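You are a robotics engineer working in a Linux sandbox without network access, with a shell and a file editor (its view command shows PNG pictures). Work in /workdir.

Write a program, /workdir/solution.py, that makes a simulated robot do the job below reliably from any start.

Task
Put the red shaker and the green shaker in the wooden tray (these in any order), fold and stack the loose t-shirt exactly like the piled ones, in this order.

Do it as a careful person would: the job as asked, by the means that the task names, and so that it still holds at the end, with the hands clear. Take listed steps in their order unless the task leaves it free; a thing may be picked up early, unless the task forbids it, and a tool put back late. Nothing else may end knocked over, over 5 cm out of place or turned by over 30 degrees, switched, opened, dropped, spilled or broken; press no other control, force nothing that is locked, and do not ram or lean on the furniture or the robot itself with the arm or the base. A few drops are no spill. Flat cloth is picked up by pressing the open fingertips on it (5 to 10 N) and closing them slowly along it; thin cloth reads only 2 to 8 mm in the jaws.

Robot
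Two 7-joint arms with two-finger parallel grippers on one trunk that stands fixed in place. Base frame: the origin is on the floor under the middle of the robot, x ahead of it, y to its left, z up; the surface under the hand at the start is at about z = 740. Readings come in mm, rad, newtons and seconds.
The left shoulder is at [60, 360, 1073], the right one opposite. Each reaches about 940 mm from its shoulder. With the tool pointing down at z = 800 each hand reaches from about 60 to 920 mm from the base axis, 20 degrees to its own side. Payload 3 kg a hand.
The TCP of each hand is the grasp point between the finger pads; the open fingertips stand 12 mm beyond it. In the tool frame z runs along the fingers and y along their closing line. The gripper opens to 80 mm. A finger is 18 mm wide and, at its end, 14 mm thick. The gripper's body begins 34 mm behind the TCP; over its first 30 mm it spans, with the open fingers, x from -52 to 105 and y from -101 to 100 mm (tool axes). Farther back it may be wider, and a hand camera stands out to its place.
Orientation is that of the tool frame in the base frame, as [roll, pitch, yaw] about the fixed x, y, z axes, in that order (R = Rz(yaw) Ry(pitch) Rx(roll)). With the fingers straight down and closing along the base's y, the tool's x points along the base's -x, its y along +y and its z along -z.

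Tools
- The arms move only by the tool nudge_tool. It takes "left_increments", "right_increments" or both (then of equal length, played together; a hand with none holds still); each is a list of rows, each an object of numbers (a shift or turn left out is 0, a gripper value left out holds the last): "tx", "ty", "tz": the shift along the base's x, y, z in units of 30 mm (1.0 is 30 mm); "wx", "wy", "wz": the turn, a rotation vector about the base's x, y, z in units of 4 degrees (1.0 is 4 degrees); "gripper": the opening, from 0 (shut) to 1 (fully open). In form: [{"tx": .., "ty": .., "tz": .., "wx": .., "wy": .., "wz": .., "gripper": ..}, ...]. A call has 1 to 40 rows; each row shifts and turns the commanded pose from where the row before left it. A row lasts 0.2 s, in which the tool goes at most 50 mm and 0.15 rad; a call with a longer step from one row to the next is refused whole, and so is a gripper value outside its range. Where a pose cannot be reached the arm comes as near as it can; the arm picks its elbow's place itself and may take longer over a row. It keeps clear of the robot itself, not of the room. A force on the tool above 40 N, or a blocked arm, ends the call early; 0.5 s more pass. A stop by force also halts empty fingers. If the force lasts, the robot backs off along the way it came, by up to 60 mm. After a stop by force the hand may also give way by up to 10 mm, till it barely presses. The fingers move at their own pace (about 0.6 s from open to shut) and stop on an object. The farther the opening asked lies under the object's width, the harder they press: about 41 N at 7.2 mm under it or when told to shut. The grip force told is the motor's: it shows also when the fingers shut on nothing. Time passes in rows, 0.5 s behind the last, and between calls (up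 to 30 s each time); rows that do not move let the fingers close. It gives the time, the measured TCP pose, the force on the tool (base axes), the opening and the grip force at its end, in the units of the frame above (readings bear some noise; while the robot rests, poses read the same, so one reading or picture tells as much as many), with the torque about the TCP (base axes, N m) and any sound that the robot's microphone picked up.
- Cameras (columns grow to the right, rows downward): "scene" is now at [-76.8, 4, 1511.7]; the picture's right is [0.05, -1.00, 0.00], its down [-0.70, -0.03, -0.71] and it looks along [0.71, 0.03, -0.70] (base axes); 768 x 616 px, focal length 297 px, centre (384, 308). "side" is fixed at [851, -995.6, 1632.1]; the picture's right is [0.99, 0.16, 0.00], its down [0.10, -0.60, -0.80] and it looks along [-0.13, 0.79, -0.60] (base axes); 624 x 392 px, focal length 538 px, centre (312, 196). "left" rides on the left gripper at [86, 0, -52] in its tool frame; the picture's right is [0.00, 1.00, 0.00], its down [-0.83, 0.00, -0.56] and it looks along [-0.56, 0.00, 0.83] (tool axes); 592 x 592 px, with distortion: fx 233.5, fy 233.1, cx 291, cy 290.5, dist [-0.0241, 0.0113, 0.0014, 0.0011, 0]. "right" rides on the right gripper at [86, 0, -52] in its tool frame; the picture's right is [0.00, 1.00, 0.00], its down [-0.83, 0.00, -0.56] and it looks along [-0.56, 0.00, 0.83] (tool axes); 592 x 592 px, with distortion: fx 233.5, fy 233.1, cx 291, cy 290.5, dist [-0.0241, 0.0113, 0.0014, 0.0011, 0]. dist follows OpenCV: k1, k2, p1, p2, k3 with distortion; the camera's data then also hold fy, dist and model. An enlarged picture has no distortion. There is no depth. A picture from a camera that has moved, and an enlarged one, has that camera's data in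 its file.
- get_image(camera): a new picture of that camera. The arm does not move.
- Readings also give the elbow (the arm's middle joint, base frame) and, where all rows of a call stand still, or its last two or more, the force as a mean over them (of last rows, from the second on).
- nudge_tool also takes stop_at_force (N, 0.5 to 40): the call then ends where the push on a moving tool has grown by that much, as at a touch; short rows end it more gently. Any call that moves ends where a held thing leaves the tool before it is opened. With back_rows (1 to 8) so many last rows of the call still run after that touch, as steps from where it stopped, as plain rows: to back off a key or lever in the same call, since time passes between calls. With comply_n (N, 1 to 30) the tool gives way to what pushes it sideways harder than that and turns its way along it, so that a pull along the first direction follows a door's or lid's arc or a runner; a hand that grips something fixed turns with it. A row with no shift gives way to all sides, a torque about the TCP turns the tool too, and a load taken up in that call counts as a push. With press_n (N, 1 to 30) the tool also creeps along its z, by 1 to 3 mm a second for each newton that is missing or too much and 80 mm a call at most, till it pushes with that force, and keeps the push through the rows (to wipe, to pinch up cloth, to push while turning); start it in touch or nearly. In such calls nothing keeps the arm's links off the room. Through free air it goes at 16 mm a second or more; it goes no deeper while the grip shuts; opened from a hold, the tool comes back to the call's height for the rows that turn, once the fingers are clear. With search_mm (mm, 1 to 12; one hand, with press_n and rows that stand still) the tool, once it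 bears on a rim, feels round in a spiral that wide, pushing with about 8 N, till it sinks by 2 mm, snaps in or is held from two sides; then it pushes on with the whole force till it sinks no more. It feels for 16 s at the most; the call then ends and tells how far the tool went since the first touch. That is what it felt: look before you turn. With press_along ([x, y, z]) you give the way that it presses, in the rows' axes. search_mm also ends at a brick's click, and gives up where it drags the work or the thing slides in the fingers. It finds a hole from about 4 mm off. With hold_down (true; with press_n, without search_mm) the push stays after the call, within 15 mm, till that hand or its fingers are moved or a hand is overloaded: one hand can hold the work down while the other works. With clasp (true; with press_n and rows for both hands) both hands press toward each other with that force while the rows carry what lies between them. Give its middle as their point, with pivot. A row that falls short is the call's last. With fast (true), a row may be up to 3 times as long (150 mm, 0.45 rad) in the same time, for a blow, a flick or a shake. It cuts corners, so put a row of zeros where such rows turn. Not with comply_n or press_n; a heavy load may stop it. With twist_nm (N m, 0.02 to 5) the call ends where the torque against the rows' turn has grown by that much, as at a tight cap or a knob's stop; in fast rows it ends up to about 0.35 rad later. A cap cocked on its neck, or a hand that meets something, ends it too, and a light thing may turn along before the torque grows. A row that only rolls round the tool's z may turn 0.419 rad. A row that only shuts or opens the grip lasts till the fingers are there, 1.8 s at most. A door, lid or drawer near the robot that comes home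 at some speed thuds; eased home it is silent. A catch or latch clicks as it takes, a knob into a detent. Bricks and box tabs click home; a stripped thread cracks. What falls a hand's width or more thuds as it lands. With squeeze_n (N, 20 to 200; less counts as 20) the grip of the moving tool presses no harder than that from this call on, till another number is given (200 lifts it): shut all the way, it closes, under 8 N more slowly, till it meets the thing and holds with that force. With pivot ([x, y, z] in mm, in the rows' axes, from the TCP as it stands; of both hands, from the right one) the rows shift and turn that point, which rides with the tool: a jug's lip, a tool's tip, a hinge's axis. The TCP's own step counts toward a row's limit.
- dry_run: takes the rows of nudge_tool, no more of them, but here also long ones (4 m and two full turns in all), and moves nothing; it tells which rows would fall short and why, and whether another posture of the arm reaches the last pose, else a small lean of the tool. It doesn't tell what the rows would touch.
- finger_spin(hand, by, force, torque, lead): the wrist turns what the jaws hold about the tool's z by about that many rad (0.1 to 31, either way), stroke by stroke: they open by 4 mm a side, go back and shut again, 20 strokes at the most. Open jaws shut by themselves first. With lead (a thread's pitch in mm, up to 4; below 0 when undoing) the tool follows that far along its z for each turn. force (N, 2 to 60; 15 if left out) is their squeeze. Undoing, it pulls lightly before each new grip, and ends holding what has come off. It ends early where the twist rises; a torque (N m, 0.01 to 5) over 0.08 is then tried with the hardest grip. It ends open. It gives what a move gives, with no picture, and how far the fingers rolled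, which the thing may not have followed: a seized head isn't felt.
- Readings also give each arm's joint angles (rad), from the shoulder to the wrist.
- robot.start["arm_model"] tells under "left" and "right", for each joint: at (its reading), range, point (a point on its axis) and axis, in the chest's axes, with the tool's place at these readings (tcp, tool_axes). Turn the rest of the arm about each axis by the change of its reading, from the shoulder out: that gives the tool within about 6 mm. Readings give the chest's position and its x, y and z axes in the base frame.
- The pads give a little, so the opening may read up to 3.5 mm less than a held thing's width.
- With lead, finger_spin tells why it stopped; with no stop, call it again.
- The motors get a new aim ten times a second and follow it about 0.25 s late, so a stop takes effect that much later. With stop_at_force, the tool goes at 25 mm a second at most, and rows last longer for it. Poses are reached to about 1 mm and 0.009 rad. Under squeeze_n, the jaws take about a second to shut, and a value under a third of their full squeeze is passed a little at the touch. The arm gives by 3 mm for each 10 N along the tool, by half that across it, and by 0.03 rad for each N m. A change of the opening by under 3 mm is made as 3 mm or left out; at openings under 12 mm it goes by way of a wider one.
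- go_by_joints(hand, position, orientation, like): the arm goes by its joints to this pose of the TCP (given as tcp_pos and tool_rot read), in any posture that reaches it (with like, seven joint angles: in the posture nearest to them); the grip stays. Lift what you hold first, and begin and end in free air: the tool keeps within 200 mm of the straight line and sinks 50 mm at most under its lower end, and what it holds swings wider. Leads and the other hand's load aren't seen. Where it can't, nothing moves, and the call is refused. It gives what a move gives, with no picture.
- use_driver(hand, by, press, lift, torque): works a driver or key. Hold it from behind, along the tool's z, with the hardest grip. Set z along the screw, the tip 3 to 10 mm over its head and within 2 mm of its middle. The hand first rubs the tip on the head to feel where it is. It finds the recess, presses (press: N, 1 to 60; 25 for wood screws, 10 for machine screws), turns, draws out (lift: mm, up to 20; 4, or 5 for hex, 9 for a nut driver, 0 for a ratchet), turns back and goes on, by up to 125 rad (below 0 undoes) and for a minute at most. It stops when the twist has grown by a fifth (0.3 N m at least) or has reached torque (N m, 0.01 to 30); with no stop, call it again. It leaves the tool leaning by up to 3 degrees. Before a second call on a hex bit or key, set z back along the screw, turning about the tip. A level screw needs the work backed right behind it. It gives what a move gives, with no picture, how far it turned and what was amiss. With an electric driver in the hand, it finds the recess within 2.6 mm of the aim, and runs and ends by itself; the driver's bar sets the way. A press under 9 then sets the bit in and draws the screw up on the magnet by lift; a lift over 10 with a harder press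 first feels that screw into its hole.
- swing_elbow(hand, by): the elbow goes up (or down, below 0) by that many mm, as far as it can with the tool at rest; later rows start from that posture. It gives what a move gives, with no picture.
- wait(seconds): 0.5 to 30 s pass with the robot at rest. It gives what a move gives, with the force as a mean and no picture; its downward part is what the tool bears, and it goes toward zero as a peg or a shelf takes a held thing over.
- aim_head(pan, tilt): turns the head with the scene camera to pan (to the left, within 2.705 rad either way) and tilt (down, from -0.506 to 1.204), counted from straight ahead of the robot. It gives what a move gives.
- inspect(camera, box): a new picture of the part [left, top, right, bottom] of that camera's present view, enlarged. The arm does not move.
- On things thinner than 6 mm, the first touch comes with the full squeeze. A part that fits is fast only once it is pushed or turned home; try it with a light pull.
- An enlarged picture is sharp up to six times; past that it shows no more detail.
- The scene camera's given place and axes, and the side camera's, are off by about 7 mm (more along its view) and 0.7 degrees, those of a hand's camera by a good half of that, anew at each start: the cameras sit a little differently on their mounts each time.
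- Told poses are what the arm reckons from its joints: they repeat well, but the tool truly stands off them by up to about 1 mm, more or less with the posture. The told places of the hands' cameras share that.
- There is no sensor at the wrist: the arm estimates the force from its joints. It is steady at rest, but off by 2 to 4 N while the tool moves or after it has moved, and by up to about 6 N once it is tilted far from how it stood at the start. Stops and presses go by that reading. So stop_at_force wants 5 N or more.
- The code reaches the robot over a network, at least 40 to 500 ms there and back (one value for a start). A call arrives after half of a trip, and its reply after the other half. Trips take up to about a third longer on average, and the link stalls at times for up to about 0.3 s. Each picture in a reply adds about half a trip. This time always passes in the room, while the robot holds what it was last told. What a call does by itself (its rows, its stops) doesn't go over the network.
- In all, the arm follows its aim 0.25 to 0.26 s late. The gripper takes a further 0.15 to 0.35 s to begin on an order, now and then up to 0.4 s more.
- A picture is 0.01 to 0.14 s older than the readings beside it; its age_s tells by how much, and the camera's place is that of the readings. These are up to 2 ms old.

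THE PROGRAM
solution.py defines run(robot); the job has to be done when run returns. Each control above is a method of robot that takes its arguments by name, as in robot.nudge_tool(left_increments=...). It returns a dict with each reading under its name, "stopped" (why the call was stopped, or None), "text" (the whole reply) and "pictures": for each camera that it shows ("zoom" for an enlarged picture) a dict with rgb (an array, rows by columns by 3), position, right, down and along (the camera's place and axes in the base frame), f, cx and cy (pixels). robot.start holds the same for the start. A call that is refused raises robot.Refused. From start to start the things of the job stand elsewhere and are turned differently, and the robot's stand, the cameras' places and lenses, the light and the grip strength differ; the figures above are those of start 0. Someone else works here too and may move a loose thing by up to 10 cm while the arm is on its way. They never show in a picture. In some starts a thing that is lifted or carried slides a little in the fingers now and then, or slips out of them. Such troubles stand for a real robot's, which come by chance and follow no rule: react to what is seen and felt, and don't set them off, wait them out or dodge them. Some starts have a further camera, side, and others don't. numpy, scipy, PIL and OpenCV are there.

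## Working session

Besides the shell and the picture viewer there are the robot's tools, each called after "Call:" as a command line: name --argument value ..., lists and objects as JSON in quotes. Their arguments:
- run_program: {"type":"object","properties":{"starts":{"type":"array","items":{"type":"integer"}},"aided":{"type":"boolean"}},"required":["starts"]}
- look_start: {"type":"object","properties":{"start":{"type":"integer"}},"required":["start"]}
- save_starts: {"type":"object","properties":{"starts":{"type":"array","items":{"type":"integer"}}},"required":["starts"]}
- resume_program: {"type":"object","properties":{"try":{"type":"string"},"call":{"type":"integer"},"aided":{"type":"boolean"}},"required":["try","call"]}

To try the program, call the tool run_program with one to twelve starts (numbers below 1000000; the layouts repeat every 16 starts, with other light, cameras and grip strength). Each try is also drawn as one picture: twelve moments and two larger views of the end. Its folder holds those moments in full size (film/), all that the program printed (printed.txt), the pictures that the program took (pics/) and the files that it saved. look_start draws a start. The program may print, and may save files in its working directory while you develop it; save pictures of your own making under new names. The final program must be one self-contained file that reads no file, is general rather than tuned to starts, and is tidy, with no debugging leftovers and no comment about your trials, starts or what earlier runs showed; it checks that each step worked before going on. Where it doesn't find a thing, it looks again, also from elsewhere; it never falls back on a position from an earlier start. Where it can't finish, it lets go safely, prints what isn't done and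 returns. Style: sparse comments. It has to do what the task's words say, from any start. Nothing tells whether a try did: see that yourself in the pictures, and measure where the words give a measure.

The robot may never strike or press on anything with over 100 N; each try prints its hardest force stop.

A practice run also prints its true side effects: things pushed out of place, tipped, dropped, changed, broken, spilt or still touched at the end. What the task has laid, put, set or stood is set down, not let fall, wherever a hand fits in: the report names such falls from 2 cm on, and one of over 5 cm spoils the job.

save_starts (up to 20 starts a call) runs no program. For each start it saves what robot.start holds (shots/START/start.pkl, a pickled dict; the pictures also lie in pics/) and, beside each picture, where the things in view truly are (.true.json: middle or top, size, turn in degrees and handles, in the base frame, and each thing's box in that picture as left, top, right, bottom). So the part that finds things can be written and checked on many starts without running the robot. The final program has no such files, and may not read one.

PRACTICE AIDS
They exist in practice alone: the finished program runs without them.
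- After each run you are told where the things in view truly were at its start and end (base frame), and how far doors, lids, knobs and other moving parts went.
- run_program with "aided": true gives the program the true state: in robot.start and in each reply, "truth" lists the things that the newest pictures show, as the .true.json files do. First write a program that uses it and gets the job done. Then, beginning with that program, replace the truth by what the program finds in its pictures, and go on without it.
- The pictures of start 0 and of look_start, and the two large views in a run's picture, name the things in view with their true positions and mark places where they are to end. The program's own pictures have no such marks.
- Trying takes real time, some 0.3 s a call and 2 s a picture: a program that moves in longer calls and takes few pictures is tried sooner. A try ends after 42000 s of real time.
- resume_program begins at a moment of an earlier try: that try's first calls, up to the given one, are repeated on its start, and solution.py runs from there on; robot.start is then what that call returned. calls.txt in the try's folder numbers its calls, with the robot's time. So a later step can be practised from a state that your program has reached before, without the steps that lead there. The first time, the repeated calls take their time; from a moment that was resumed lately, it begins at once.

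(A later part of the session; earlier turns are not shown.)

View /workdir/tmp/m.png

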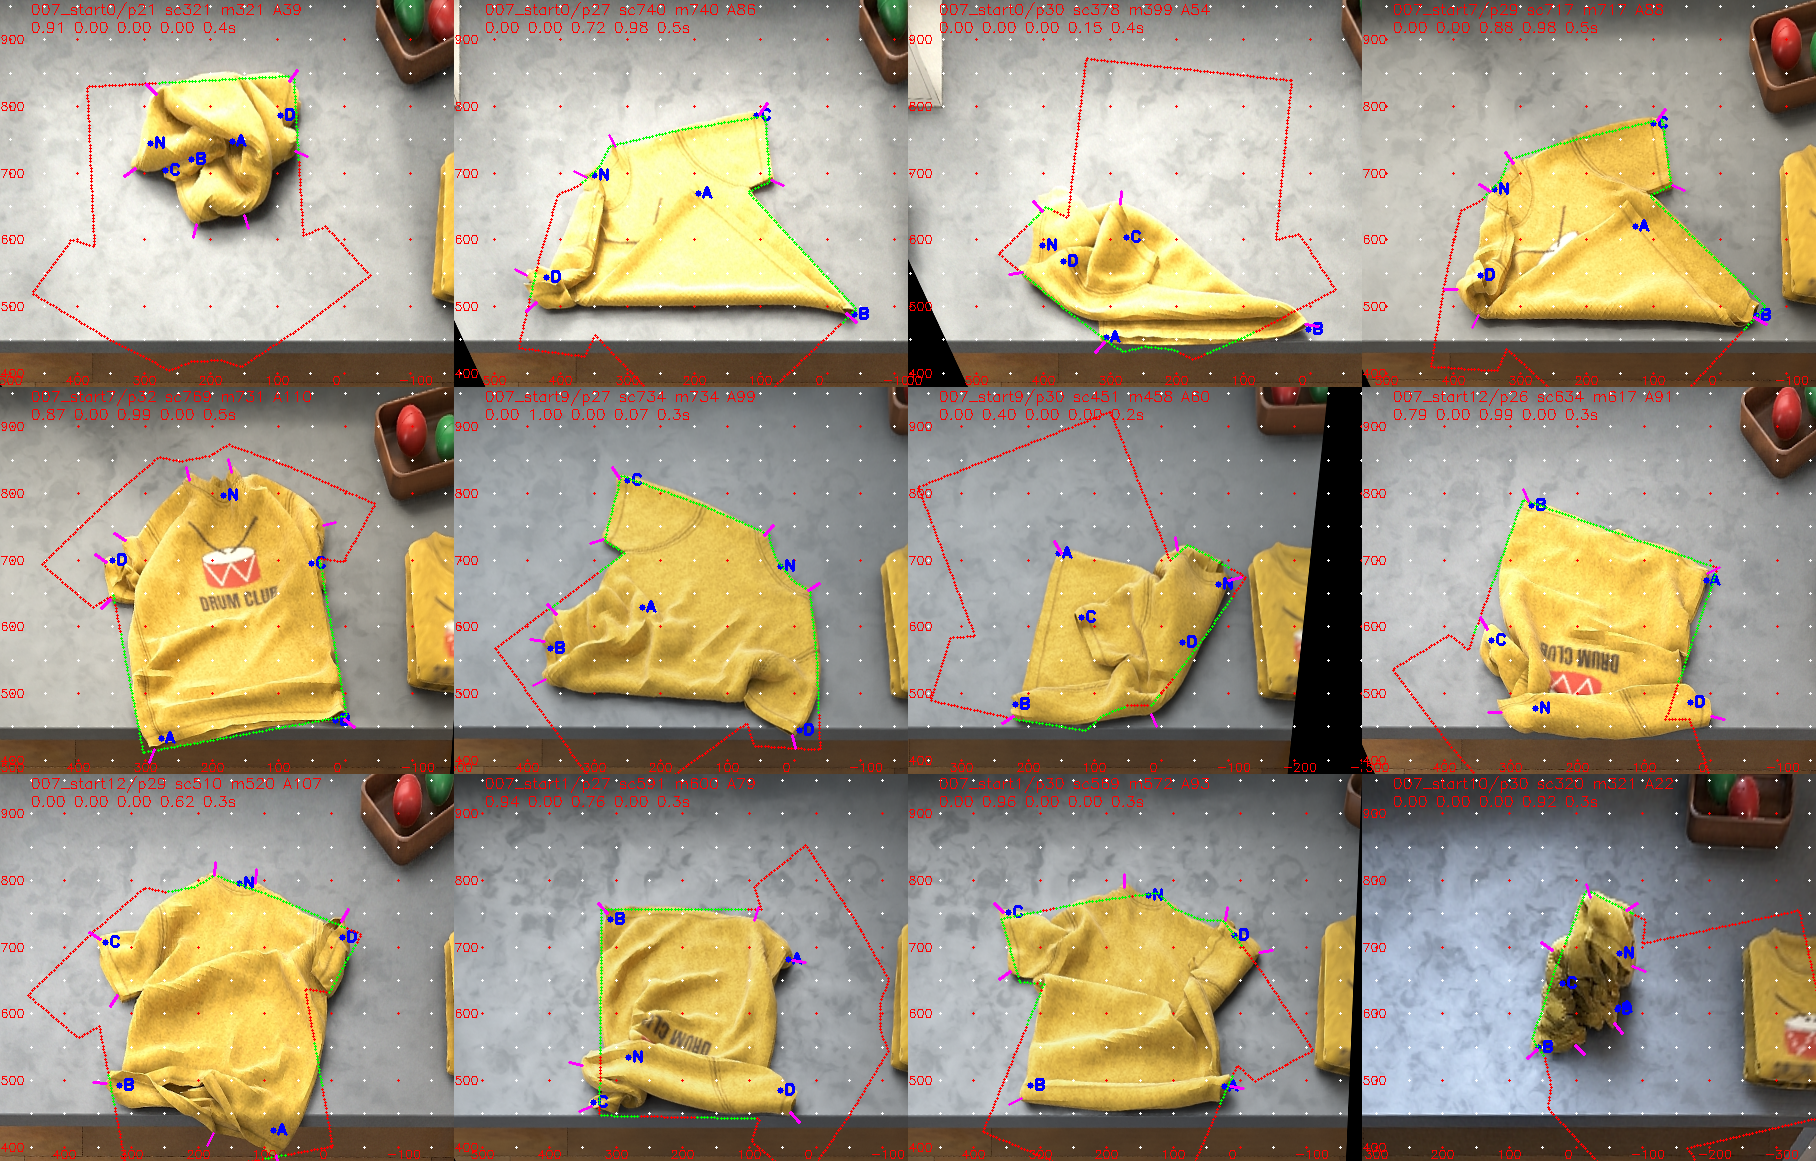

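```bash
cd /workdir; ls; ls src dev runs; wc -l src/*; cat src/a_core.py
```

```text
__pycache__
dev
pics
runs
shots
solution.py
src
start0
tmp
dev:
build.sh
cs.py
e1.py
e2.py
e3.py
e4.py
e5.py
e6.py
e7.py
lg.sh
lib0.py
mont.py
o1.py
ortho.py
t1.py
t_cal.py
t_col.py
t_edge.py
t_fit.py
t_map.py
t_sh.py
truth.py
x.py
xlib.py

runs:
002_start0
003_start0
004_start16
004_start17
004_start18
004_start19
004_start20
004_start21
004_start22
004_start23
004_start24
004_start25
004_start26
004_start27
005_start19
005_start20
005_start22
005_start27
005_start29
005_start31
006_start12
006_start15
006_start2
006_start20
006_start6
006_start9
007_start0
007_start1
007_start10
007_start12
007_start7
007_start9
008_start0
008_start1
008_start12
008_start2
008_start7
008_start9

src:
a2_calib.py
a_core.py
b_shakers.py
c_bench.py
d_shape.py
z_dev.py
  108 src/a2_calib.py
  312 src/a_core.py
  109 src/b_shakers.py
  261 src/c_bench.py
   98 src/d_shape.py
   15 src/z_dev.py
  903 total
"""Puts two egg shakers in a tray, then spreads, folds and stacks a t-shirt."""
import math
import pickle, time  # DEV

import cv2
import numpy as np
from scipy import ndimage, optimize, spatial
from scipy.spatial.transform import Rotation

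HANDS = ('left', 'right')
SIDE = {'left': 1.0, 'right': -1.0}
OTHER = {'left': 'right', 'right': 'left'}
FINGERTIP = 12.0
FULL_OPENING = 80.0
ROW_TIME, ROW_SHIFT, ROW_TURN = 0.2, 48.0, 0.145
ARM_LENGTH, HAND_LENGTH, WRIST_OFFSET = 719.0, 207.0, 88.0
HAND_HULL = np.array([(x, y, z) for x in (-52, 45) for y in (-101, 101) for z in (-34, -110)]
                     + [(x, y, z) for x, z in ((85, -34), (108, -50), (108, -80)) for y in (-25, 25)]
                     + [(x, y, -280) for x in (-60, 60) for y in (-60, 60)], float)


class Trouble(Exception):
    """A step did not work out."""


def unit(v):
    v = np.asarray(v, float)
    return v / max(np.linalg.norm(v), 1e-9)


def heading(angle):
    return np.array([math.cos(angle), math.sin(angle)])


def angle_of(v):
    return math.atan2(v[1], v[0])


def leftward(v):
    return np.array([-v[1], v[0]])


def wrap(angle, period=2 * math.pi):
    return (angle + period / 2) % period - period / 2


def pose(xy, z, yaw=0.0, lean=(0.0, 0.0)):
    """Fingers down, closing along y turned by yaw, then leant so that they point towards lean (rad)."""
    return np.array([xy[0], xy[1], z, yaw, lean[0], lean[1]], float)


def shifted(p, xy=(0.0, 0.0), z=0.0):
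    return p + np.array([xy[0], xy[1], z, 0.0, 0.0, 0.0])


def rotation(p):
    return (Rotation.from_rotvec([p[5], -p[4], 0.0]) * Rotation.from_euler('z', p[3])
            * Rotation.from_euler('y', math.pi))


# ---------------------------------------------------------------- arms

class Arms:
    """Plays paths of poses on both arms and keeps track of what they were told."""

    def __init__(self, robot):
        self.robot = robot
        self.state = dict(robot.start)
        chest = np.array(self.state['chest position'])
        self.shoulder = {h: chest + np.array(robot.start['arm_model'][h]['point'][0]) for h in HANDS}
        self.aim = {h: self.measured(h, 0.0) for h in HANDS}
        self.mounts = {}

    def note(self, reply):
        self.state.update(reply)
        return reply

    def opening(self, hand):
        return self.state[hand + '_opening']

    def force(self, hand):
        return np.array(self.state[hand + '_wrist_force'])

    def measured(self, hand, near_yaw):
        turn = Rotation.from_euler('xyz', self.state[hand + '_tool_rot'])
        along = turn.apply([0, 0, 1])
        lean = unit(along[:2]) * math.acos(np.clip(-along[2], -1, 1))
        upright = Rotation.from_rotvec([lean[1], -lean[0], 0.0]).inv() * turn
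        yaw = near_yaw + wrap(angle_of(upright.apply([-1, 0, 0])) - near_yaw)
        tcp = self.state[hand + '_tcp_pos']
        return pose(tcp, tcp[2], yaw, lean)

    def bearing(self, hand, xy):
        return angle_of(np.asarray(xy[:2]) - self.shoulder[hand][:2])

    def slack(self, hand, p):
        """By how many mm the arm is longer than it needs to be for this pose."""
        along = rotation(p).apply([0, 0, 1])
        back = self.shoulder[hand] - (p[:3] - HAND_LENGTH * along)
        wrist = back - WRIST_OFFSET * unit(back - (back @ along) * along)
        return ARM_LENGTH - np.linalg.norm(wrist)

    def yaw_near(self, hand, xy, yaw, wanted, period=math.pi):
        """The yaw equal to the given one (modulo period) that the wrist allows, nearest to the wanted."""
        middle = self.bearing(hand, xy) - SIDE[hand] * 0.785
        options = [middle + wrap(yaw - middle, period) + k * period for k in (-1, 0, 1)]
        return min(options, key=lambda y: abs(y - wanted) + 100 * max(0.0, abs(y - middle) - 2.6))

    def plan(self, steps, stretch=1):
        """A step holds poses under 'left' and 'right', openings (mm) under 'grip', a 'speed' or 'rows'."""
        used = [h for h in HANDS if any(h in s or h in s.get('grip', ()) for s in steps)]
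        rows, aims = {h: [] for h in used}, {h: [self.aim[h]] for h in used}
        for step in steps:
            start = {h: aims[h][-1] for h in used}
            goal = {h: step.get(h, start[h]) for h in used}
            shift = max(np.linalg.norm(goal[h][:3] - start[h][:3]) for h in used)
            turn = max(abs(goal[h][3] - start[h][3]) ** 2 + np.sum((goal[h][4:] - start[h][4:]) ** 2)
                       for h in used) ** 0.5
            per_row = min(ROW_SHIFT * stretch, step.get('speed', math.inf) * ROW_TIME)
            count = max(step.get('rows', 1), math.ceil(shift / per_row), math.ceil(turn / (ROW_TURN * stretch)))
            while max(self.row_turn(start[h], goal[h], count) for h in used) > ROW_TURN * stretch + 0.003:
                count += 1
            for h in used:
                for k in range(1, count + 1):
                    p = start[h] + (goal[h] - start[h]) * k / count
                    row = self.row(aims[h][-1], p)
                    if k == 1 and h in step.get('grip', ()):
                        row['gripper'] = min(1.0, step['grip'][h] / FULL_OPENING)
                    rows[h].append(row)
                    aims[h].append(p)
        return rows, aims

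    def feasible(self, *steps):
        rows, _ = self.plan(steps)
        try:
            text = self.robot.dry_run(**{h + '_increments': r[:40] for h, r in rows.items()})['text']
        except self.robot.Refused:
            return False
        log('dry', text[:300])  # DEV
        return 'short by' not in text

    def arrived(self, hand, p, within=5.0):
        found = self.measured(hand, p[3])
        return np.linalg.norm(found[:3] - p[:3]) < within and np.abs(found[3:] - p[3:]).max() < within / 50

    def play(self, *steps, **options):
        """Gives the reason if the robot stopped on the way."""
        rows, aims = self.plan(steps, 3 if options.get('fast') else 1)
        used = list(rows)
        total = len(rows[used[0]])
        for first in range(0, total, 40):
            last = min(total, first + 40)
            reply = self.note(self.robot.nudge_tool(
                **{h + '_increments': rows[h][first:last] for h in used}, **options))
            for h in used:
                told, found = aims[h][last], self.measured(h, aims[h][last][3])
                astray = reply['stopped'] or h + ' hand out of reach' in reply['text']
                self.aim[h] = found if astray else told
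                if astray or np.abs(told - found)[:3].max() > 6: log(h, 'told', told, 'found', found - told, (reply['stopped'] or '')[14:90], [l[60:] for l in reply['text'].split('\n') if 'reach' in l])  # DEV
            if reply['stopped']:
                break
        return reply['stopped']

    @staticmethod
    def row(a, b):
        turn = np.degrees((rotation(b) * rotation(a).inv()).as_rotvec()) / 4
        values = [*((b[:3] - a[:3]) / 30), *turn]
        return {k: float(v) for k, v in zip(('tx', 'ty', 'tz', 'wx', 'wy', 'wz'), values) if abs(v) > 1e-7}

    @staticmethod
    def row_turn(a, b, count):
        turns = [rotation(a + (b - a) * k / count) for k in range(count + 1)]
        return max((q * p.inv()).magnitude() for p, q in zip(turns, turns[1:]))

    def picture(self, camera, box=None):
        if box is None:
            reply = self.robot.get_image(camera=camera)
        else:
            reply = self.robot.inspect(camera=camera, box=[int(round(v)) for v in box])
        data = self.note(reply)['pictures'][camera if box is None else 'zoom']
        keep(self, data, camera)  # DEV
        picture = Picture(data)
        if camera in self.mounts:
            picture.origin, picture.axes = picture.corrected(self.mounts[camera])
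        return picture


# ---------------------------------------------------------------- pictures

class Picture:
    """A camera picture with its geometry and its colours, balanced on the grey things in it."""

    def __init__(self, data):
        self.rgb = np.asarray(data['rgb'])
        self.origin = np.array(data['position'], float)
        self.axes = np.array([data['right'], data['down'], data['along']], float)
        self.focal = np.array([data['f'], data.get('fy', data['f'])], float)
        self.centre = np.array([data['cx'], data['cy']], float)
        self.dist = np.array(data.get('dist', [0.0] * 5), float)
        self.size = np.array(self.rgb.shape[1::-1])
        level = np.log(cv2.GaussianBlur(self.rgb.astype(np.float32), (0, 0), 0.8) + 6)
        warm, blueless = level[..., 0] - level[..., 1], level[..., 1] - level[..., 2]
        grey = (np.hypot(warm, blueless) < 0.22) & (self.rgb.max(2) < 235) & (self.rgb.min(2) > 30)
        if grey.sum() > 500:
            warm, blueless = warm - np.median(warm[grey]), blueless - np.median(blueless[grey])
        self.warm, self.blueless, self.light = warm, blueless, level.mean(2)

    def corrected(self, error):
        return self.origin + error[:3] @ self.axes, Rotation.from_rotvec(error[3:]).as_matrix() @ self.axes

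    def colour(self, name):
        a, b = self.warm, self.blueless
        if name == 'red':
            return (a > 0.55) & (b < 0.5 * a - 0.05)
        if name == 'green':
            return (a < -0.25) & (b > 0.15)
        if name == 'yellow':
            return (b - a > np.where(self.rgb[..., 1] > 200, 0.22, 0.33)) & (a > -0.1)
        if name == 'print':
            return (a > 0.33) & (b < a + 0.05)
        if name == 'brown':
            return (a > 0.16) & (a < 0.8) & (b > 0.04) & (b < 1.3 * a + 0.1)
        return np.hypot(a, b) < 0.17

    def bend(self, q):
        k1, k2, p1, p2, k3 = self.dist
        x, y = q[..., 0], q[..., 1]
        r = np.minimum(x * x + y * y, 4.0)
        return np.stack([x * k + 2 * p1 * x * y + p2 * (r + 2 * x * x),
                         y * k + p1 * (r + 2 * y * y) + 2 * p2 * x * y], -1)

    def project(self, points):
        local = (np.asarray(points, float) - self.origin) @ self.axes.T
        return self.bend(local[..., :2] / np.maximum(local[..., 2:], 1e-3)) * self.focal + self.centre

    def rays(self, pixels):
        bent = (np.asarray(pixels, float) - self.centre) / self.focal
        q = bent.copy()
        for _ in range(5):
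            q += bent - self.bend(q)
        return np.concatenate([q, np.ones_like(q[..., :1])], -1) @ self.axes

    def on_level(self, pixels, z):
        rays = self.rays(pixels)
        reach = (z - self.origin[2]) / np.minimum(rays[..., 2:], -1e-3)
        return self.origin[:2] + rays[..., :2] * reach

    def onto_level(self, points, z):
        """Where points in space seem to lie on the level z."""
        away = np.asarray(points, float) - self.origin
        return self.origin[:2] + away[..., :2] * (z - self.origin[2]) / away[..., 2:]

    def box_round(self, points):
        pixels = self.project(points)
        return [*np.clip(pixels.min(0), 0, self.size - 9), *np.clip(pixels.max(0), 8, self.size - 1)]

    def blobs(self, mask, z, least=20):
        """The outlines of a mask's patches, in the picture and on the level z."""
        mask = cv2.morphologyEx(mask.astype(np.uint8), cv2.MORPH_OPEN, np.ones((3, 3), np.uint8))
        found = cv2.findContours(mask, cv2.RETR_EXTERNAL, cv2.CHAIN_APPROX_NONE)[0]
        return [Blob(self, c[:, 0], z) for c in found if cv2.contourArea(c) >= least]


class Blob:
    def __init__(self, picture, pixels, z):
        self.picture, self.pixels, self.z = picture, pixels, z
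        self.outline = picture.on_level(pixels, z)
        points = self.outline.astype(np.float32)
        moments = cv2.moments(points)
        self.area = max(abs(moments['m00']), 1e-6)
        self.centre = np.array([moments['m10'], moments['m01']]) / (moments['m00'] or 1e-6)
        self.solidity = self.area / max(cv2.contourArea(cv2.convexHull(points)), 1e-6)
        self.whole = bool(pixels.min() > 0 and (pixels.max(0) < picture.size - 1).all())

    def filled(self):
        mask = np.zeros(self.picture.rgb.shape[:2], np.uint8)
        return cv2.fillPoly(mask, [self.pixels], 1)

    def share_inside(self, mask):
        hull = cv2.fillPoly(np.zeros(mask.shape, np.uint8), [cv2.convexHull(self.pixels)], 1)
        return mask[hull > 0].mean()

    def share_around(self, mask):
        inner = cv2.dilate(self.filled(), np.ones((7, 7), np.uint8))
        return mask[cv2.dilate(inner, np.ones((7, 7), np.uint8)) > inner].mean()

    def fit(self, model, guess):
        """Fits the hull of model(parameters), points in space, to the outline; gives them and the misfit."""
        ways = np.array([heading(a) for a in np.linspace(0, 2 * math.pi, 48, endpoint=False)])
        seen = (self.outline @ ways.T).max(0)

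        def misfit(parameters):
            return (self.picture.onto_level(model(parameters), self.z) @ ways.T).max(0) - seen

        result = optimize.least_squares(misfit, guess, loss='soft_l1', f_scale=1.5, max_nfev=40)
        return result.x, float(np.sqrt(np.mean(result.fun ** 2)))


def placed(local, xy, angle, z=0.0):
    """Points given along and across a direction, put at xy."""
    local = np.asarray(local, float)
    world = local.copy()
    world[..., :2] = xy + local[..., :1] * heading(angle) + local[..., 1:2] * leftward(heading(angle))
    world[..., 2:] += z
    return world


def relative(points, xy, angle):
    away = np.asarray(points, float)[..., :2] - xy
    return np.stack([away @ heading(angle), away @ leftward(heading(angle))], -1)
```

```bash
cd /workdir; cat src/c_bench.py; cat src/d_shape.py
```

```text
# ---------------------------------------------------------------- the work place

TABLE_THICKNESS, SILL_ROOM = 25.0, 65.0


class Bench:
    """The table and what is on it, as the robot has seen and felt it."""

    def __init__(self, robot):
        self.arms = Arms(robot)
        CLOCK[0] = self.arms  # DEV
        self.table = 740.0
        self.touch = {}
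        self.middle = self.front = self.back = self.clear = None

    def parked(self, hand):
        return pose((330.0, 600.0 * SIDE[hand]), self.table + 380)

    def park(self):
        arms = self.arms
        if any(np.abs(arms.aim[h] - self.parked(h)).max() > 0.01 for h in HANDS):
            low = [h for h in HANDS if arms.aim[h][2] < self.table + 170]
            rise = [{h: shifted(arms.aim[h], z=self.table + 170 - arms.aim[h][2]) for h in low}] if low else []
            arms.play(*rise, {**{h: self.parked(h) for h in HANDS}, 'grip': dict.fromkeys(HANDS, FULL_OPENING)})

    def overview(self):
        """An enlarged head-camera picture of the working part of the table."""
        corners = [[*(self.middle + [dx, dy]), self.table] for dx in (-230, 400) for dy in (-400, 520)]
        return self.arms.picture('scene', self.head_view.box_round(corners))

    def garments(self, picture):
        """The pile, which shows a print and is compact, and the loose shirt."""
        cloth = [b for b in picture.blobs(picture.colour('yellow'), self.table + 35, 100)
                 if 18000 < b.area < 250000 and b.share_around(picture.colour('grey')) > 0.4]
        printed = [b for b in cloth if b.solidity > 0.75 and b.share_inside(picture.colour('print')) > 0.03]
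        pile = max(printed, key=lambda b: b.solidity, default=None)
        loose = max((b for b in cloth if b is not pile), key=lambda b: b.area, default=None)
        return pile, loose

    def survey(self):
        """Turns the head to the work, calibrates the cameras, maps the free table and feels its height."""
        arms = self.arms
        self.park()
        for pan in (None, 0.0, 0.5, -0.5):
            if pan is not None:
                arms.note(arms.robot.aim_head(pan=pan, tilt=0.8))
            pile, loose = self.garments(arms.picture('scene', [150, 150, 618, 470]))
            if pile and loose:
                break
        else:
            raise Trouble('the pile and the loose t-shirt were not found')
        self.middle = (pile.centre + loose.centre) / 2
        arms.note(arms.robot.aim_head(pan=angle_of(self.middle + 100), tilt=0.8))
        self.head_view = arms.picture('scene')
        views = [('scene', self.overview())]
        for dx, dy, z, yaw, lean_x, lean_y in ((-90, 250, 250, 0, 0, 0), (-110, 230, 270, -0.7, -0.35, 0),
                                               (-30, 240, 210, -1.4, 0, 0.35), (30, 260, 260, -2.8, 0.3, 0)):
            arms.play({h: pose(self.middle + [dx, dy * SIDE[h]], self.table + z, yaw * SIDE[h],
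                               (lean_x, lean_y * SIDE[h])) for h in HANDS}, {'rows': 1})
            views += [(h, arms.picture(h)) for h in HANDS]
        arms.mounts = calibrate(views, Grid(self.middle - [320, 620], self.middle + [480, 780], 2.0), self.table)
        for name, picture in views:
            picture.origin, picture.axes = picture.corrected(arms.mounts.get(name, np.zeros(6)))
        self.views = views
        self.find_edges(views[0][1])
        self.map_table(views[0][1])

    def find_edges(self, picture):
        """The table's near edge, and how far the hands may go towards the wall and its sill."""
        grid = Grid(self.middle - [330, 100], self.middle + [620, 350], 2.0)
        x = grid.xy[:, 0, 0]
        floor = grid.sample(picture, picture.colour('brown'), self.table).mean(1) > 0.5
        foot = x[floor & (x < self.middle[0])].max(initial=x[0])
        self.front = foot + (foot - picture.origin[0]) * TABLE_THICKNESS / (picture.origin[2] - self.table)
        light = cv2.GaussianBlur(grid.sample(picture, picture.light, self.table), (0, 0), 1.5)
        step = np.median(np.gradient(light, axis=0), 1)
        step = np.abs(step - ndimage.median_filter(step, 21)) * (x > self.front + 480) * (x < self.front + 680)
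        self.back = x[np.argmax(step > 0.6 * step.max())] - SILL_ROOM
        log('front', self.front, 'back', self.back)  # DEV

    def map_table(self, picture):
        """How far each place of the table lies from things and edges."""
        grid = self.grid = Grid(self.middle - [330, 520], self.middle + [520, 720], 3.0)
        grey = grid.sample(picture, picture.colour('grey'), self.table) > 0.5
        light = cv2.GaussianBlur(grid.sample(picture, picture.light, self.table), (0, 0), 1.2)
        smooth = np.hypot(*np.gradient(light)) < 0.045
        labels, _ = ndimage.label(ndimage.binary_opening(grey & smooth, iterations=4))
        near = np.linalg.norm(grid.xy - self.middle, axis=-1) < 200
        bare = labels == np.bincount(labels[near & (labels > 0)]).argmax()
        specks, _ = ndimage.label(~bare)
        bare |= np.bincount(specks.ravel())[specks] < 80
        self.bare = bare
        self.clear = ndimage.distance_transform_edt(bare) * grid.cell
        cv2.imwrite('bare.png', bare[::-1, ::-1].astype(np.uint8) * 255)  # DEV

    def free_spot(self, hands, wanted):
        """A bare place near the wanted one that these hands reach."""
        xy = self.grid.xy
        beyond = np.max([np.linalg.norm(xy - self.arms.shoulder[h][:2], axis=-1) for h in hands], 0) - 750
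        score = np.minimum(self.clear, 95) - 0.1 * np.linalg.norm(xy - wanted, axis=-1) - 2 * np.maximum(beyond, 0)
        return xy[np.unravel_index(score.argmax(), score.shape)]

    def feel_table(self, hand):
        """The told height at which this hand's open fingertips just touch the table."""
        arms = self.arms
        xy = self.free_spot([hand], self.middle + [-60, 100 * SIDE[hand]])
        level = self.table + FINGERTIP
        arms.play({hand: pose(xy, level + 150), OTHER[hand]: self.parked(OTHER[hand]), 'grip': {hand: 30}},
                  {hand: pose(xy, level + 14)}, {'rows': 1})
        if arms.play({hand: pose(xy, level - 20), 'speed': 12}, stop_at_force=8):
                self.touch[hand] = arms.aim[hand][2]
        arms.play({hand: pose(xy, level + 150)})

    def leant(self, hand, p, most=0.4, slack=10.0):
        """The pose, leant away from the shoulder as far as the reach asks for."""
        outward = heading(self.arms.bearing(hand, p))
        for lean in np.arange(0, most + 0.01, 0.025):
            q = np.append(p[:4], p[4:] + lean * outward)
            if self.arms.slack(hand, q) >= slack:
                break
        return q


class ShakerStep:
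    def __init__(self, bench):
        self.bench, self.arms = bench, bench.arms
        self.tray = None

    def look(self):
        """Where the shakers are, from the head or else from above with either hand."""
        bench, arms = self.bench, self.arms
        bench.park()
        eggs, tray = {}, None
        for camera, spot in (('scene', None), ('right', (60, -120)), ('left', (60, 200)), ('right', (120, -260))):
            if spot is None:
                picture = bench.overview()
                bench.map_table(picture)
            else:
                above = bench.leant(camera, pose(bench.middle + spot, bench.table + 300))
                arms.play({camera: above, OTHER[camera]: bench.parked(OTHER[camera])})
                picture = arms.picture(camera)
            tray = tray or find_tray(picture, bench.table)
            for colour in ('red', 'green'):
                blob = find_egg(picture, colour, bench.table)
                if blob is not None and colour not in eggs:
                    eggs[colour] = blob.centre
            if tray and len(eggs) == 2:
                break
        self.tray = tray or self.tray
        if self.tray is None:
            raise Trouble('the tray was not found')
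        return eggs

    def run(self):
        """Gives the shakers that are not in the tray at the end."""
        for attempt in range(11):
            eggs = self.look()
            inside = [c for c, xy in eggs.items() if self.tray.room(xy) > -8]
            outside = sorted(set(eggs) - set(inside), key=lambda c: np.linalg.norm(eggs[c] - self.tray.centre))
            log('eggs', eggs, 'tray', self.tray.centre, self.tray.angle, 'inside', inside)  # DEV
            if not outside or attempt == 10:
                return [c for c in ('red', 'green') if c not in inside]
            self.move(outside[0], eggs[outside[0]], inside[0] if inside else None, eggs)

    def move(self, colour, xy, inside, eggs):
        bench, arms = self.bench, self.arms
        filler = min(HANDS, key=lambda h: np.linalg.norm(self.tray.centre - arms.shoulder[h][:2]))
        grasp = pose(xy, bench.table + EGG_RADIUS)
        direct = arms.slack(filler, grasp) > -25 or arms.slack(filler, grasp) > arms.slack(OTHER[filler], grasp)
        hand = filler if direct else OTHER[filler]
        other = eggs[inside] if inside else None
        releases = egg_releases(bench, filler, self.tray, other)
        if not releases:
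            raise Trouble('the tray is out of reach')
        if not self.pick(hand, colour, xy, releases[0][3] if direct else 0.0):
            return
        if direct:
            for release in self.aim_at_tray(hand, releases[0], inside, other)[:6]:
                if not self.holding(hand) or self.set_down(hand, release):
                    return
        for _ in range(3):
            if self.holding(hand):
                spot = bench.free_spot(HANDS, (xy + self.tray.centre) / 2)
                yaw = arms.yaw_near(hand, spot, 0.0, 0.0)
                self.set_down(hand, pose(spot, bench.table + EGG_RADIUS + EGG_GRIP_ABOVE + 1, yaw))
                xy = bench.middle - [100, 0]

    def holding(self, hand):
        return 30 < self.arms.opening(hand) < 58

    def pick(self, hand, colour, xy, yaw):
        bench, arms = self.bench, self.arms
        above = bench.leant(hand, pose(xy, bench.table + 150))
        arms.play({hand: above, OTHER[hand]: bench.parked(OTHER[hand]), 'grip': {hand: FULL_OPENING}})
        grasp = None
        for _ in range(5):
            blob = find_egg(arms.picture(hand), colour, bench.table, xy)
            if blob is None:
                return False
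            seen, axis = fit_egg(blob)
            settled = grasp is not None and np.linalg.norm(seen - xy) < 8 and abs(wrap(axis - yaw, math.pi)) < 0.3
            xy, yaw = seen, arms.yaw_near(hand, seen, axis, yaw)
            grasp = bench.leant(hand, pose(xy, bench.table + EGG_RADIUS + EGG_GRIP_ABOVE, yaw))
            if xy[0] + rotation(grasp).apply(HAND_HULL)[:, 0].max() > bench.back:
                yaw = grasp[3] = arms.yaw_near(hand, seen, axis, 0.0)
            grasp[:3] = np.append(xy, blob.z) - EGG_GRIP_ABOVE * rotation(grasp).apply([0, 0, 1])
            grasp[2] = max(grasp[2], bench.table + 15 + 46 * abs(rotation(grasp).apply([0, 1, 0])[2]))
            log('egg', colour, xy, axis, grasp)  # DEV
            if settled:
                break
            arms.play({hand: shifted(grasp, z=95)})
        arms.play({hand: shifted(grasp, z=45), 'grip': {hand: 64}}, {hand: grasp, 'speed': 70})
        if not arms.arrived(hand, grasp, 8):
            return False
        arms.play({'grip': {hand: 0}}, {'rows': 2}, squeeze_n=25)
        log('gripped', arms.opening(hand), arms.state[hand + '_finger_force'])  # DEV
        if not self.holding(hand):
            arms.play({'grip': {hand: 64}})
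            return False
        arms.play({hand: shifted(grasp, z=30), 'speed': 80}, {hand: shifted(grasp, z=85), 'speed': 150})
        return self.holding(hand)

    def aim_at_tray(self, hand, release, inside, other):
        """Carries the shaker to the tray and looks again where there is room in it."""
        bench, arms = self.bench, self.arms
        outward = arms.bearing(hand, release)
        camera_up = abs(release[3] - outward) > 1.8
        view = pose(self.tray.centre - (135 if camera_up else 60) * heading(outward), bench.table + 135,
                    outward - camera_up * SIDE[hand] * 3.0, camera_up * 0.5 * heading(outward))
        arms.play({hand: bench.leant(hand, view), 'speed': 200})
        if not self.holding(hand):
            return []
        picture = arms.picture(hand)
        tray = find_tray(picture, bench.table, self.tray.centre)
        if tray is None or np.abs(tray.half - self.tray.half).max() > 5:
            log('tray not seen well from the hand')  # DEV
            arms.play({hand: shifted(arms.aim[hand], (-120, 0), 30), 'speed': 200})
            tray = find_tray(arms.picture(hand), bench.table, self.tray.centre)
        if tray is not None and np.abs(tray.half - self.tray.half).max() < 5:
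            self.tray = tray
        blob = inside and find_egg(picture, inside, bench.table + TRAY_WALL, self.tray.centre)
        log('tray', self.tray.centre, self.tray.angle, self.tray.half, 'other', blob.centre if blob else other)  # DEV
        return egg_releases(bench, hand, self.tray, blob.centre if blob else other)

    def set_down(self, hand, release):
        """Opens the fingers only where the shaker is down; gives whether it let go."""
        arms = self.arms
        over = shifted(release, z=self.bench.table + 95 - release[2])
        way = [{hand: over, 'speed': 200}, {hand: shifted(release, z=42), 'speed': 80}]
        if not arms.feasible(*way, {hand: release}):
            return False
        if not arms.play(*way) and self.holding(hand):
            arms.play({hand: release}, stop_at_force=7)
        log('release', release, 'at', arms.aim[hand] - release, arms.force(hand), arms.opening(hand))  # DEV
        down = arms.arrived(hand, release, 9)
        if down:
            arms.play({'grip': {hand: arms.opening(hand) + 9}}, {'rows': 2}, squeeze_n=200)
        arms.play({hand: shifted(arms.aim[hand], z=45), 'speed': 70}, {hand: over})
        return down


# ---------------------------------------------------------------- the shirt's shape

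# One half of the flat shirt: along its axis from the hem, and sideways.
HEM, ARMPIT, CUFF, SLEEVE, SHOULDER, NECK = (0, 155), (240, 157), (228, 191), (305, 254), (380, 142), (432, 53)
HALF_PATTERN = np.array([HEM, ARMPIT, CUFF, SLEEVE, SHOULDER, NECK, (420, 22)], float)
PATTERN = np.vstack([HALF_PATTERN, HALF_PATTERN[::-1] * [1, -1]])
PRINT_MIDDLE = (275.0, 0.0)
STEP = 5.0


def resampled(polygon):
    """Evenly spaced points round a polygon, and their outward normals."""
    closed = np.vstack([polygon, polygon[:1]])
    along = np.append(0, np.cumsum(np.linalg.norm(np.diff(closed, axis=0), axis=1)))
    points = np.column_stack([np.interp(np.arange(0, along[-1], STEP), along, c) for c in closed.T])
    if cv2.contourArea(points.astype(np.float32), oriented=True) < 0:
        points = points[::-1]
    tangents = np.roll(points, -2, 0) - np.roll(points, 2, 0)
    return points, tangents[:, ::-1] * [1, -1] / np.maximum(np.linalg.norm(tangents, axis=1, keepdims=True), 1e-6)


class Silhouette:
    """What the shirt covers of the table."""

    def __init__(self, grid, mask, printed):
        self.grid, self.mask, self.printed = grid, mask, printed
        contour = max(cv2.findContours(mask.astype(np.uint8), cv2.RETR_EXTERNAL, cv2.CHAIN_APPROX_NONE)[0], key=len)
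        outline = ndimage.gaussian_filter1d(grid.place(contour[:, 0, ::-1]), 1.2, axis=0, mode='wrap')
        self.points, self.normals = resampled(outline)
        self.points += self.normals * grid.cell / 2
        self.tree = spatial.cKDTree(np.hstack([self.points, 22 * self.normals]))
        self.area = mask.sum() * grid.cell ** 2
        self.centre = grid.xy[mask].mean(0)

    def tips(self):
        """The corners and lobes of the outline, each with the way that it points."""
        span = 7
        chords = self.points - (np.roll(self.points, span, 0) + np.roll(self.points, -span, 0)) / 2
        bulge = np.sum(chords * self.normals, 1)
        peaks = (bulge > 8) & (bulge == ndimage.maximum_filter1d(bulge, 11, mode='wrap'))
        return [(self.points[k], unit(chords[k])) for k in np.flatnonzero(peaks)]


class Fit:
    """The flat pattern laid where its edges run along the silhouette's."""
    POINTS, NORMALS = resampled(PATTERN)

    def __init__(self, shape, origin, angle):
        self.shape, self.origin, self.angle = shape, np.array(origin, float), angle
        for tolerance in (16, 14, 12, 10, 8, 7, 6):
            points, normals, nearest, weights = self.agreement(tolerance)
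            gaps = np.sum((shape.points[nearest] - points) * normals, 1)
            middle = weights @ points / max(weights.sum(), 1e-9)
            arms = (points - middle) / 150
            slopes = np.column_stack([normals, arms[:, 0] * normals[:, 1] - arms[:, 1] * normals[:, 0]])
            move = np.linalg.solve(slopes.T * weights @ slopes + 0.5 * np.eye(3), slopes.T @ (weights * gaps))
            self.origin = placed(self.origin - middle, middle + move[:2], move[2] / 150)
            self.angle += move[2] / 150
        self.matched = self.agreement(12)[3]
        outline = PATTERN.astype(np.float32)
        beyond = np.array([-cv2.pointPolygonTest(outline, (float(a), float(b)), True)
                           for a, b in self.local(shape.points)])
        self.score = STEP * (self.matched.sum() - np.clip((beyond - 12) / 50, 0, 1).sum())
        if len(shape.printed):
            self.score += 150 - 2.5 * min(np.linalg.norm(shape.printed.mean(0) - self.place(PRINT_MIDDLE)), 100)

    def place(self, local):
        return placed(local, self.origin, self.angle)

    def local(self, points):
        return relative(points, self.origin, self.angle)

    def agreement(self, tolerance):
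        points, normals = self.place(self.POINTS), placed(self.NORMALS, np.zeros(2), self.angle)
        gaps, nearest = self.shape.tree.query(np.hstack([points, 22 * normals]))
        return points, normals, nearest, np.exp(-0.5 * (gaps / (tolerance + 2)) ** 4)

    def seen(self, local, radius):
        """The share of the pattern's edge round this point that shows in the silhouette."""
        return self.matched[np.linalg.norm(self.POINTS - local, axis=1) < radius].mean()


def fit_pattern(shape, cell=12.0):
    """Lets pairs of like edges vote for where the pattern lies, and refines the best places."""
    places = []
    for angle in np.radians(np.arange(0, 360, 6)):
        normals = placed(Fit.NORMALS, np.zeros(2), angle)
        i, j = np.nonzero(shape.normals @ normals.T > 0.97)
        origins = shape.points[i] - placed(Fit.POINTS[j], np.zeros(2), angle)
        grid = Grid(shape.centre - 900, shape.centre + 900, cell)
        votes = np.zeros(grid.shape)
        np.add.at(votes, tuple(np.clip(np.round(grid.index(origins)).astype(int), 0, grid.shape[0] - 1).T), 1)
        votes = ndimage.gaussian_filter(votes, 0.8)
        peaks = np.argwhere((votes == ndimage.maximum_filter(votes, 5)) & (votes > 0.6 * votes.max()))
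        places += [(votes[tuple(k)], grid.place(k), angle) for k in peaks]
    places.sort(key=lambda p: -p[0])
    return max((Fit(shape, origin, angle) for _, origin, angle in places[:70]), key=lambda f: f.score)
```

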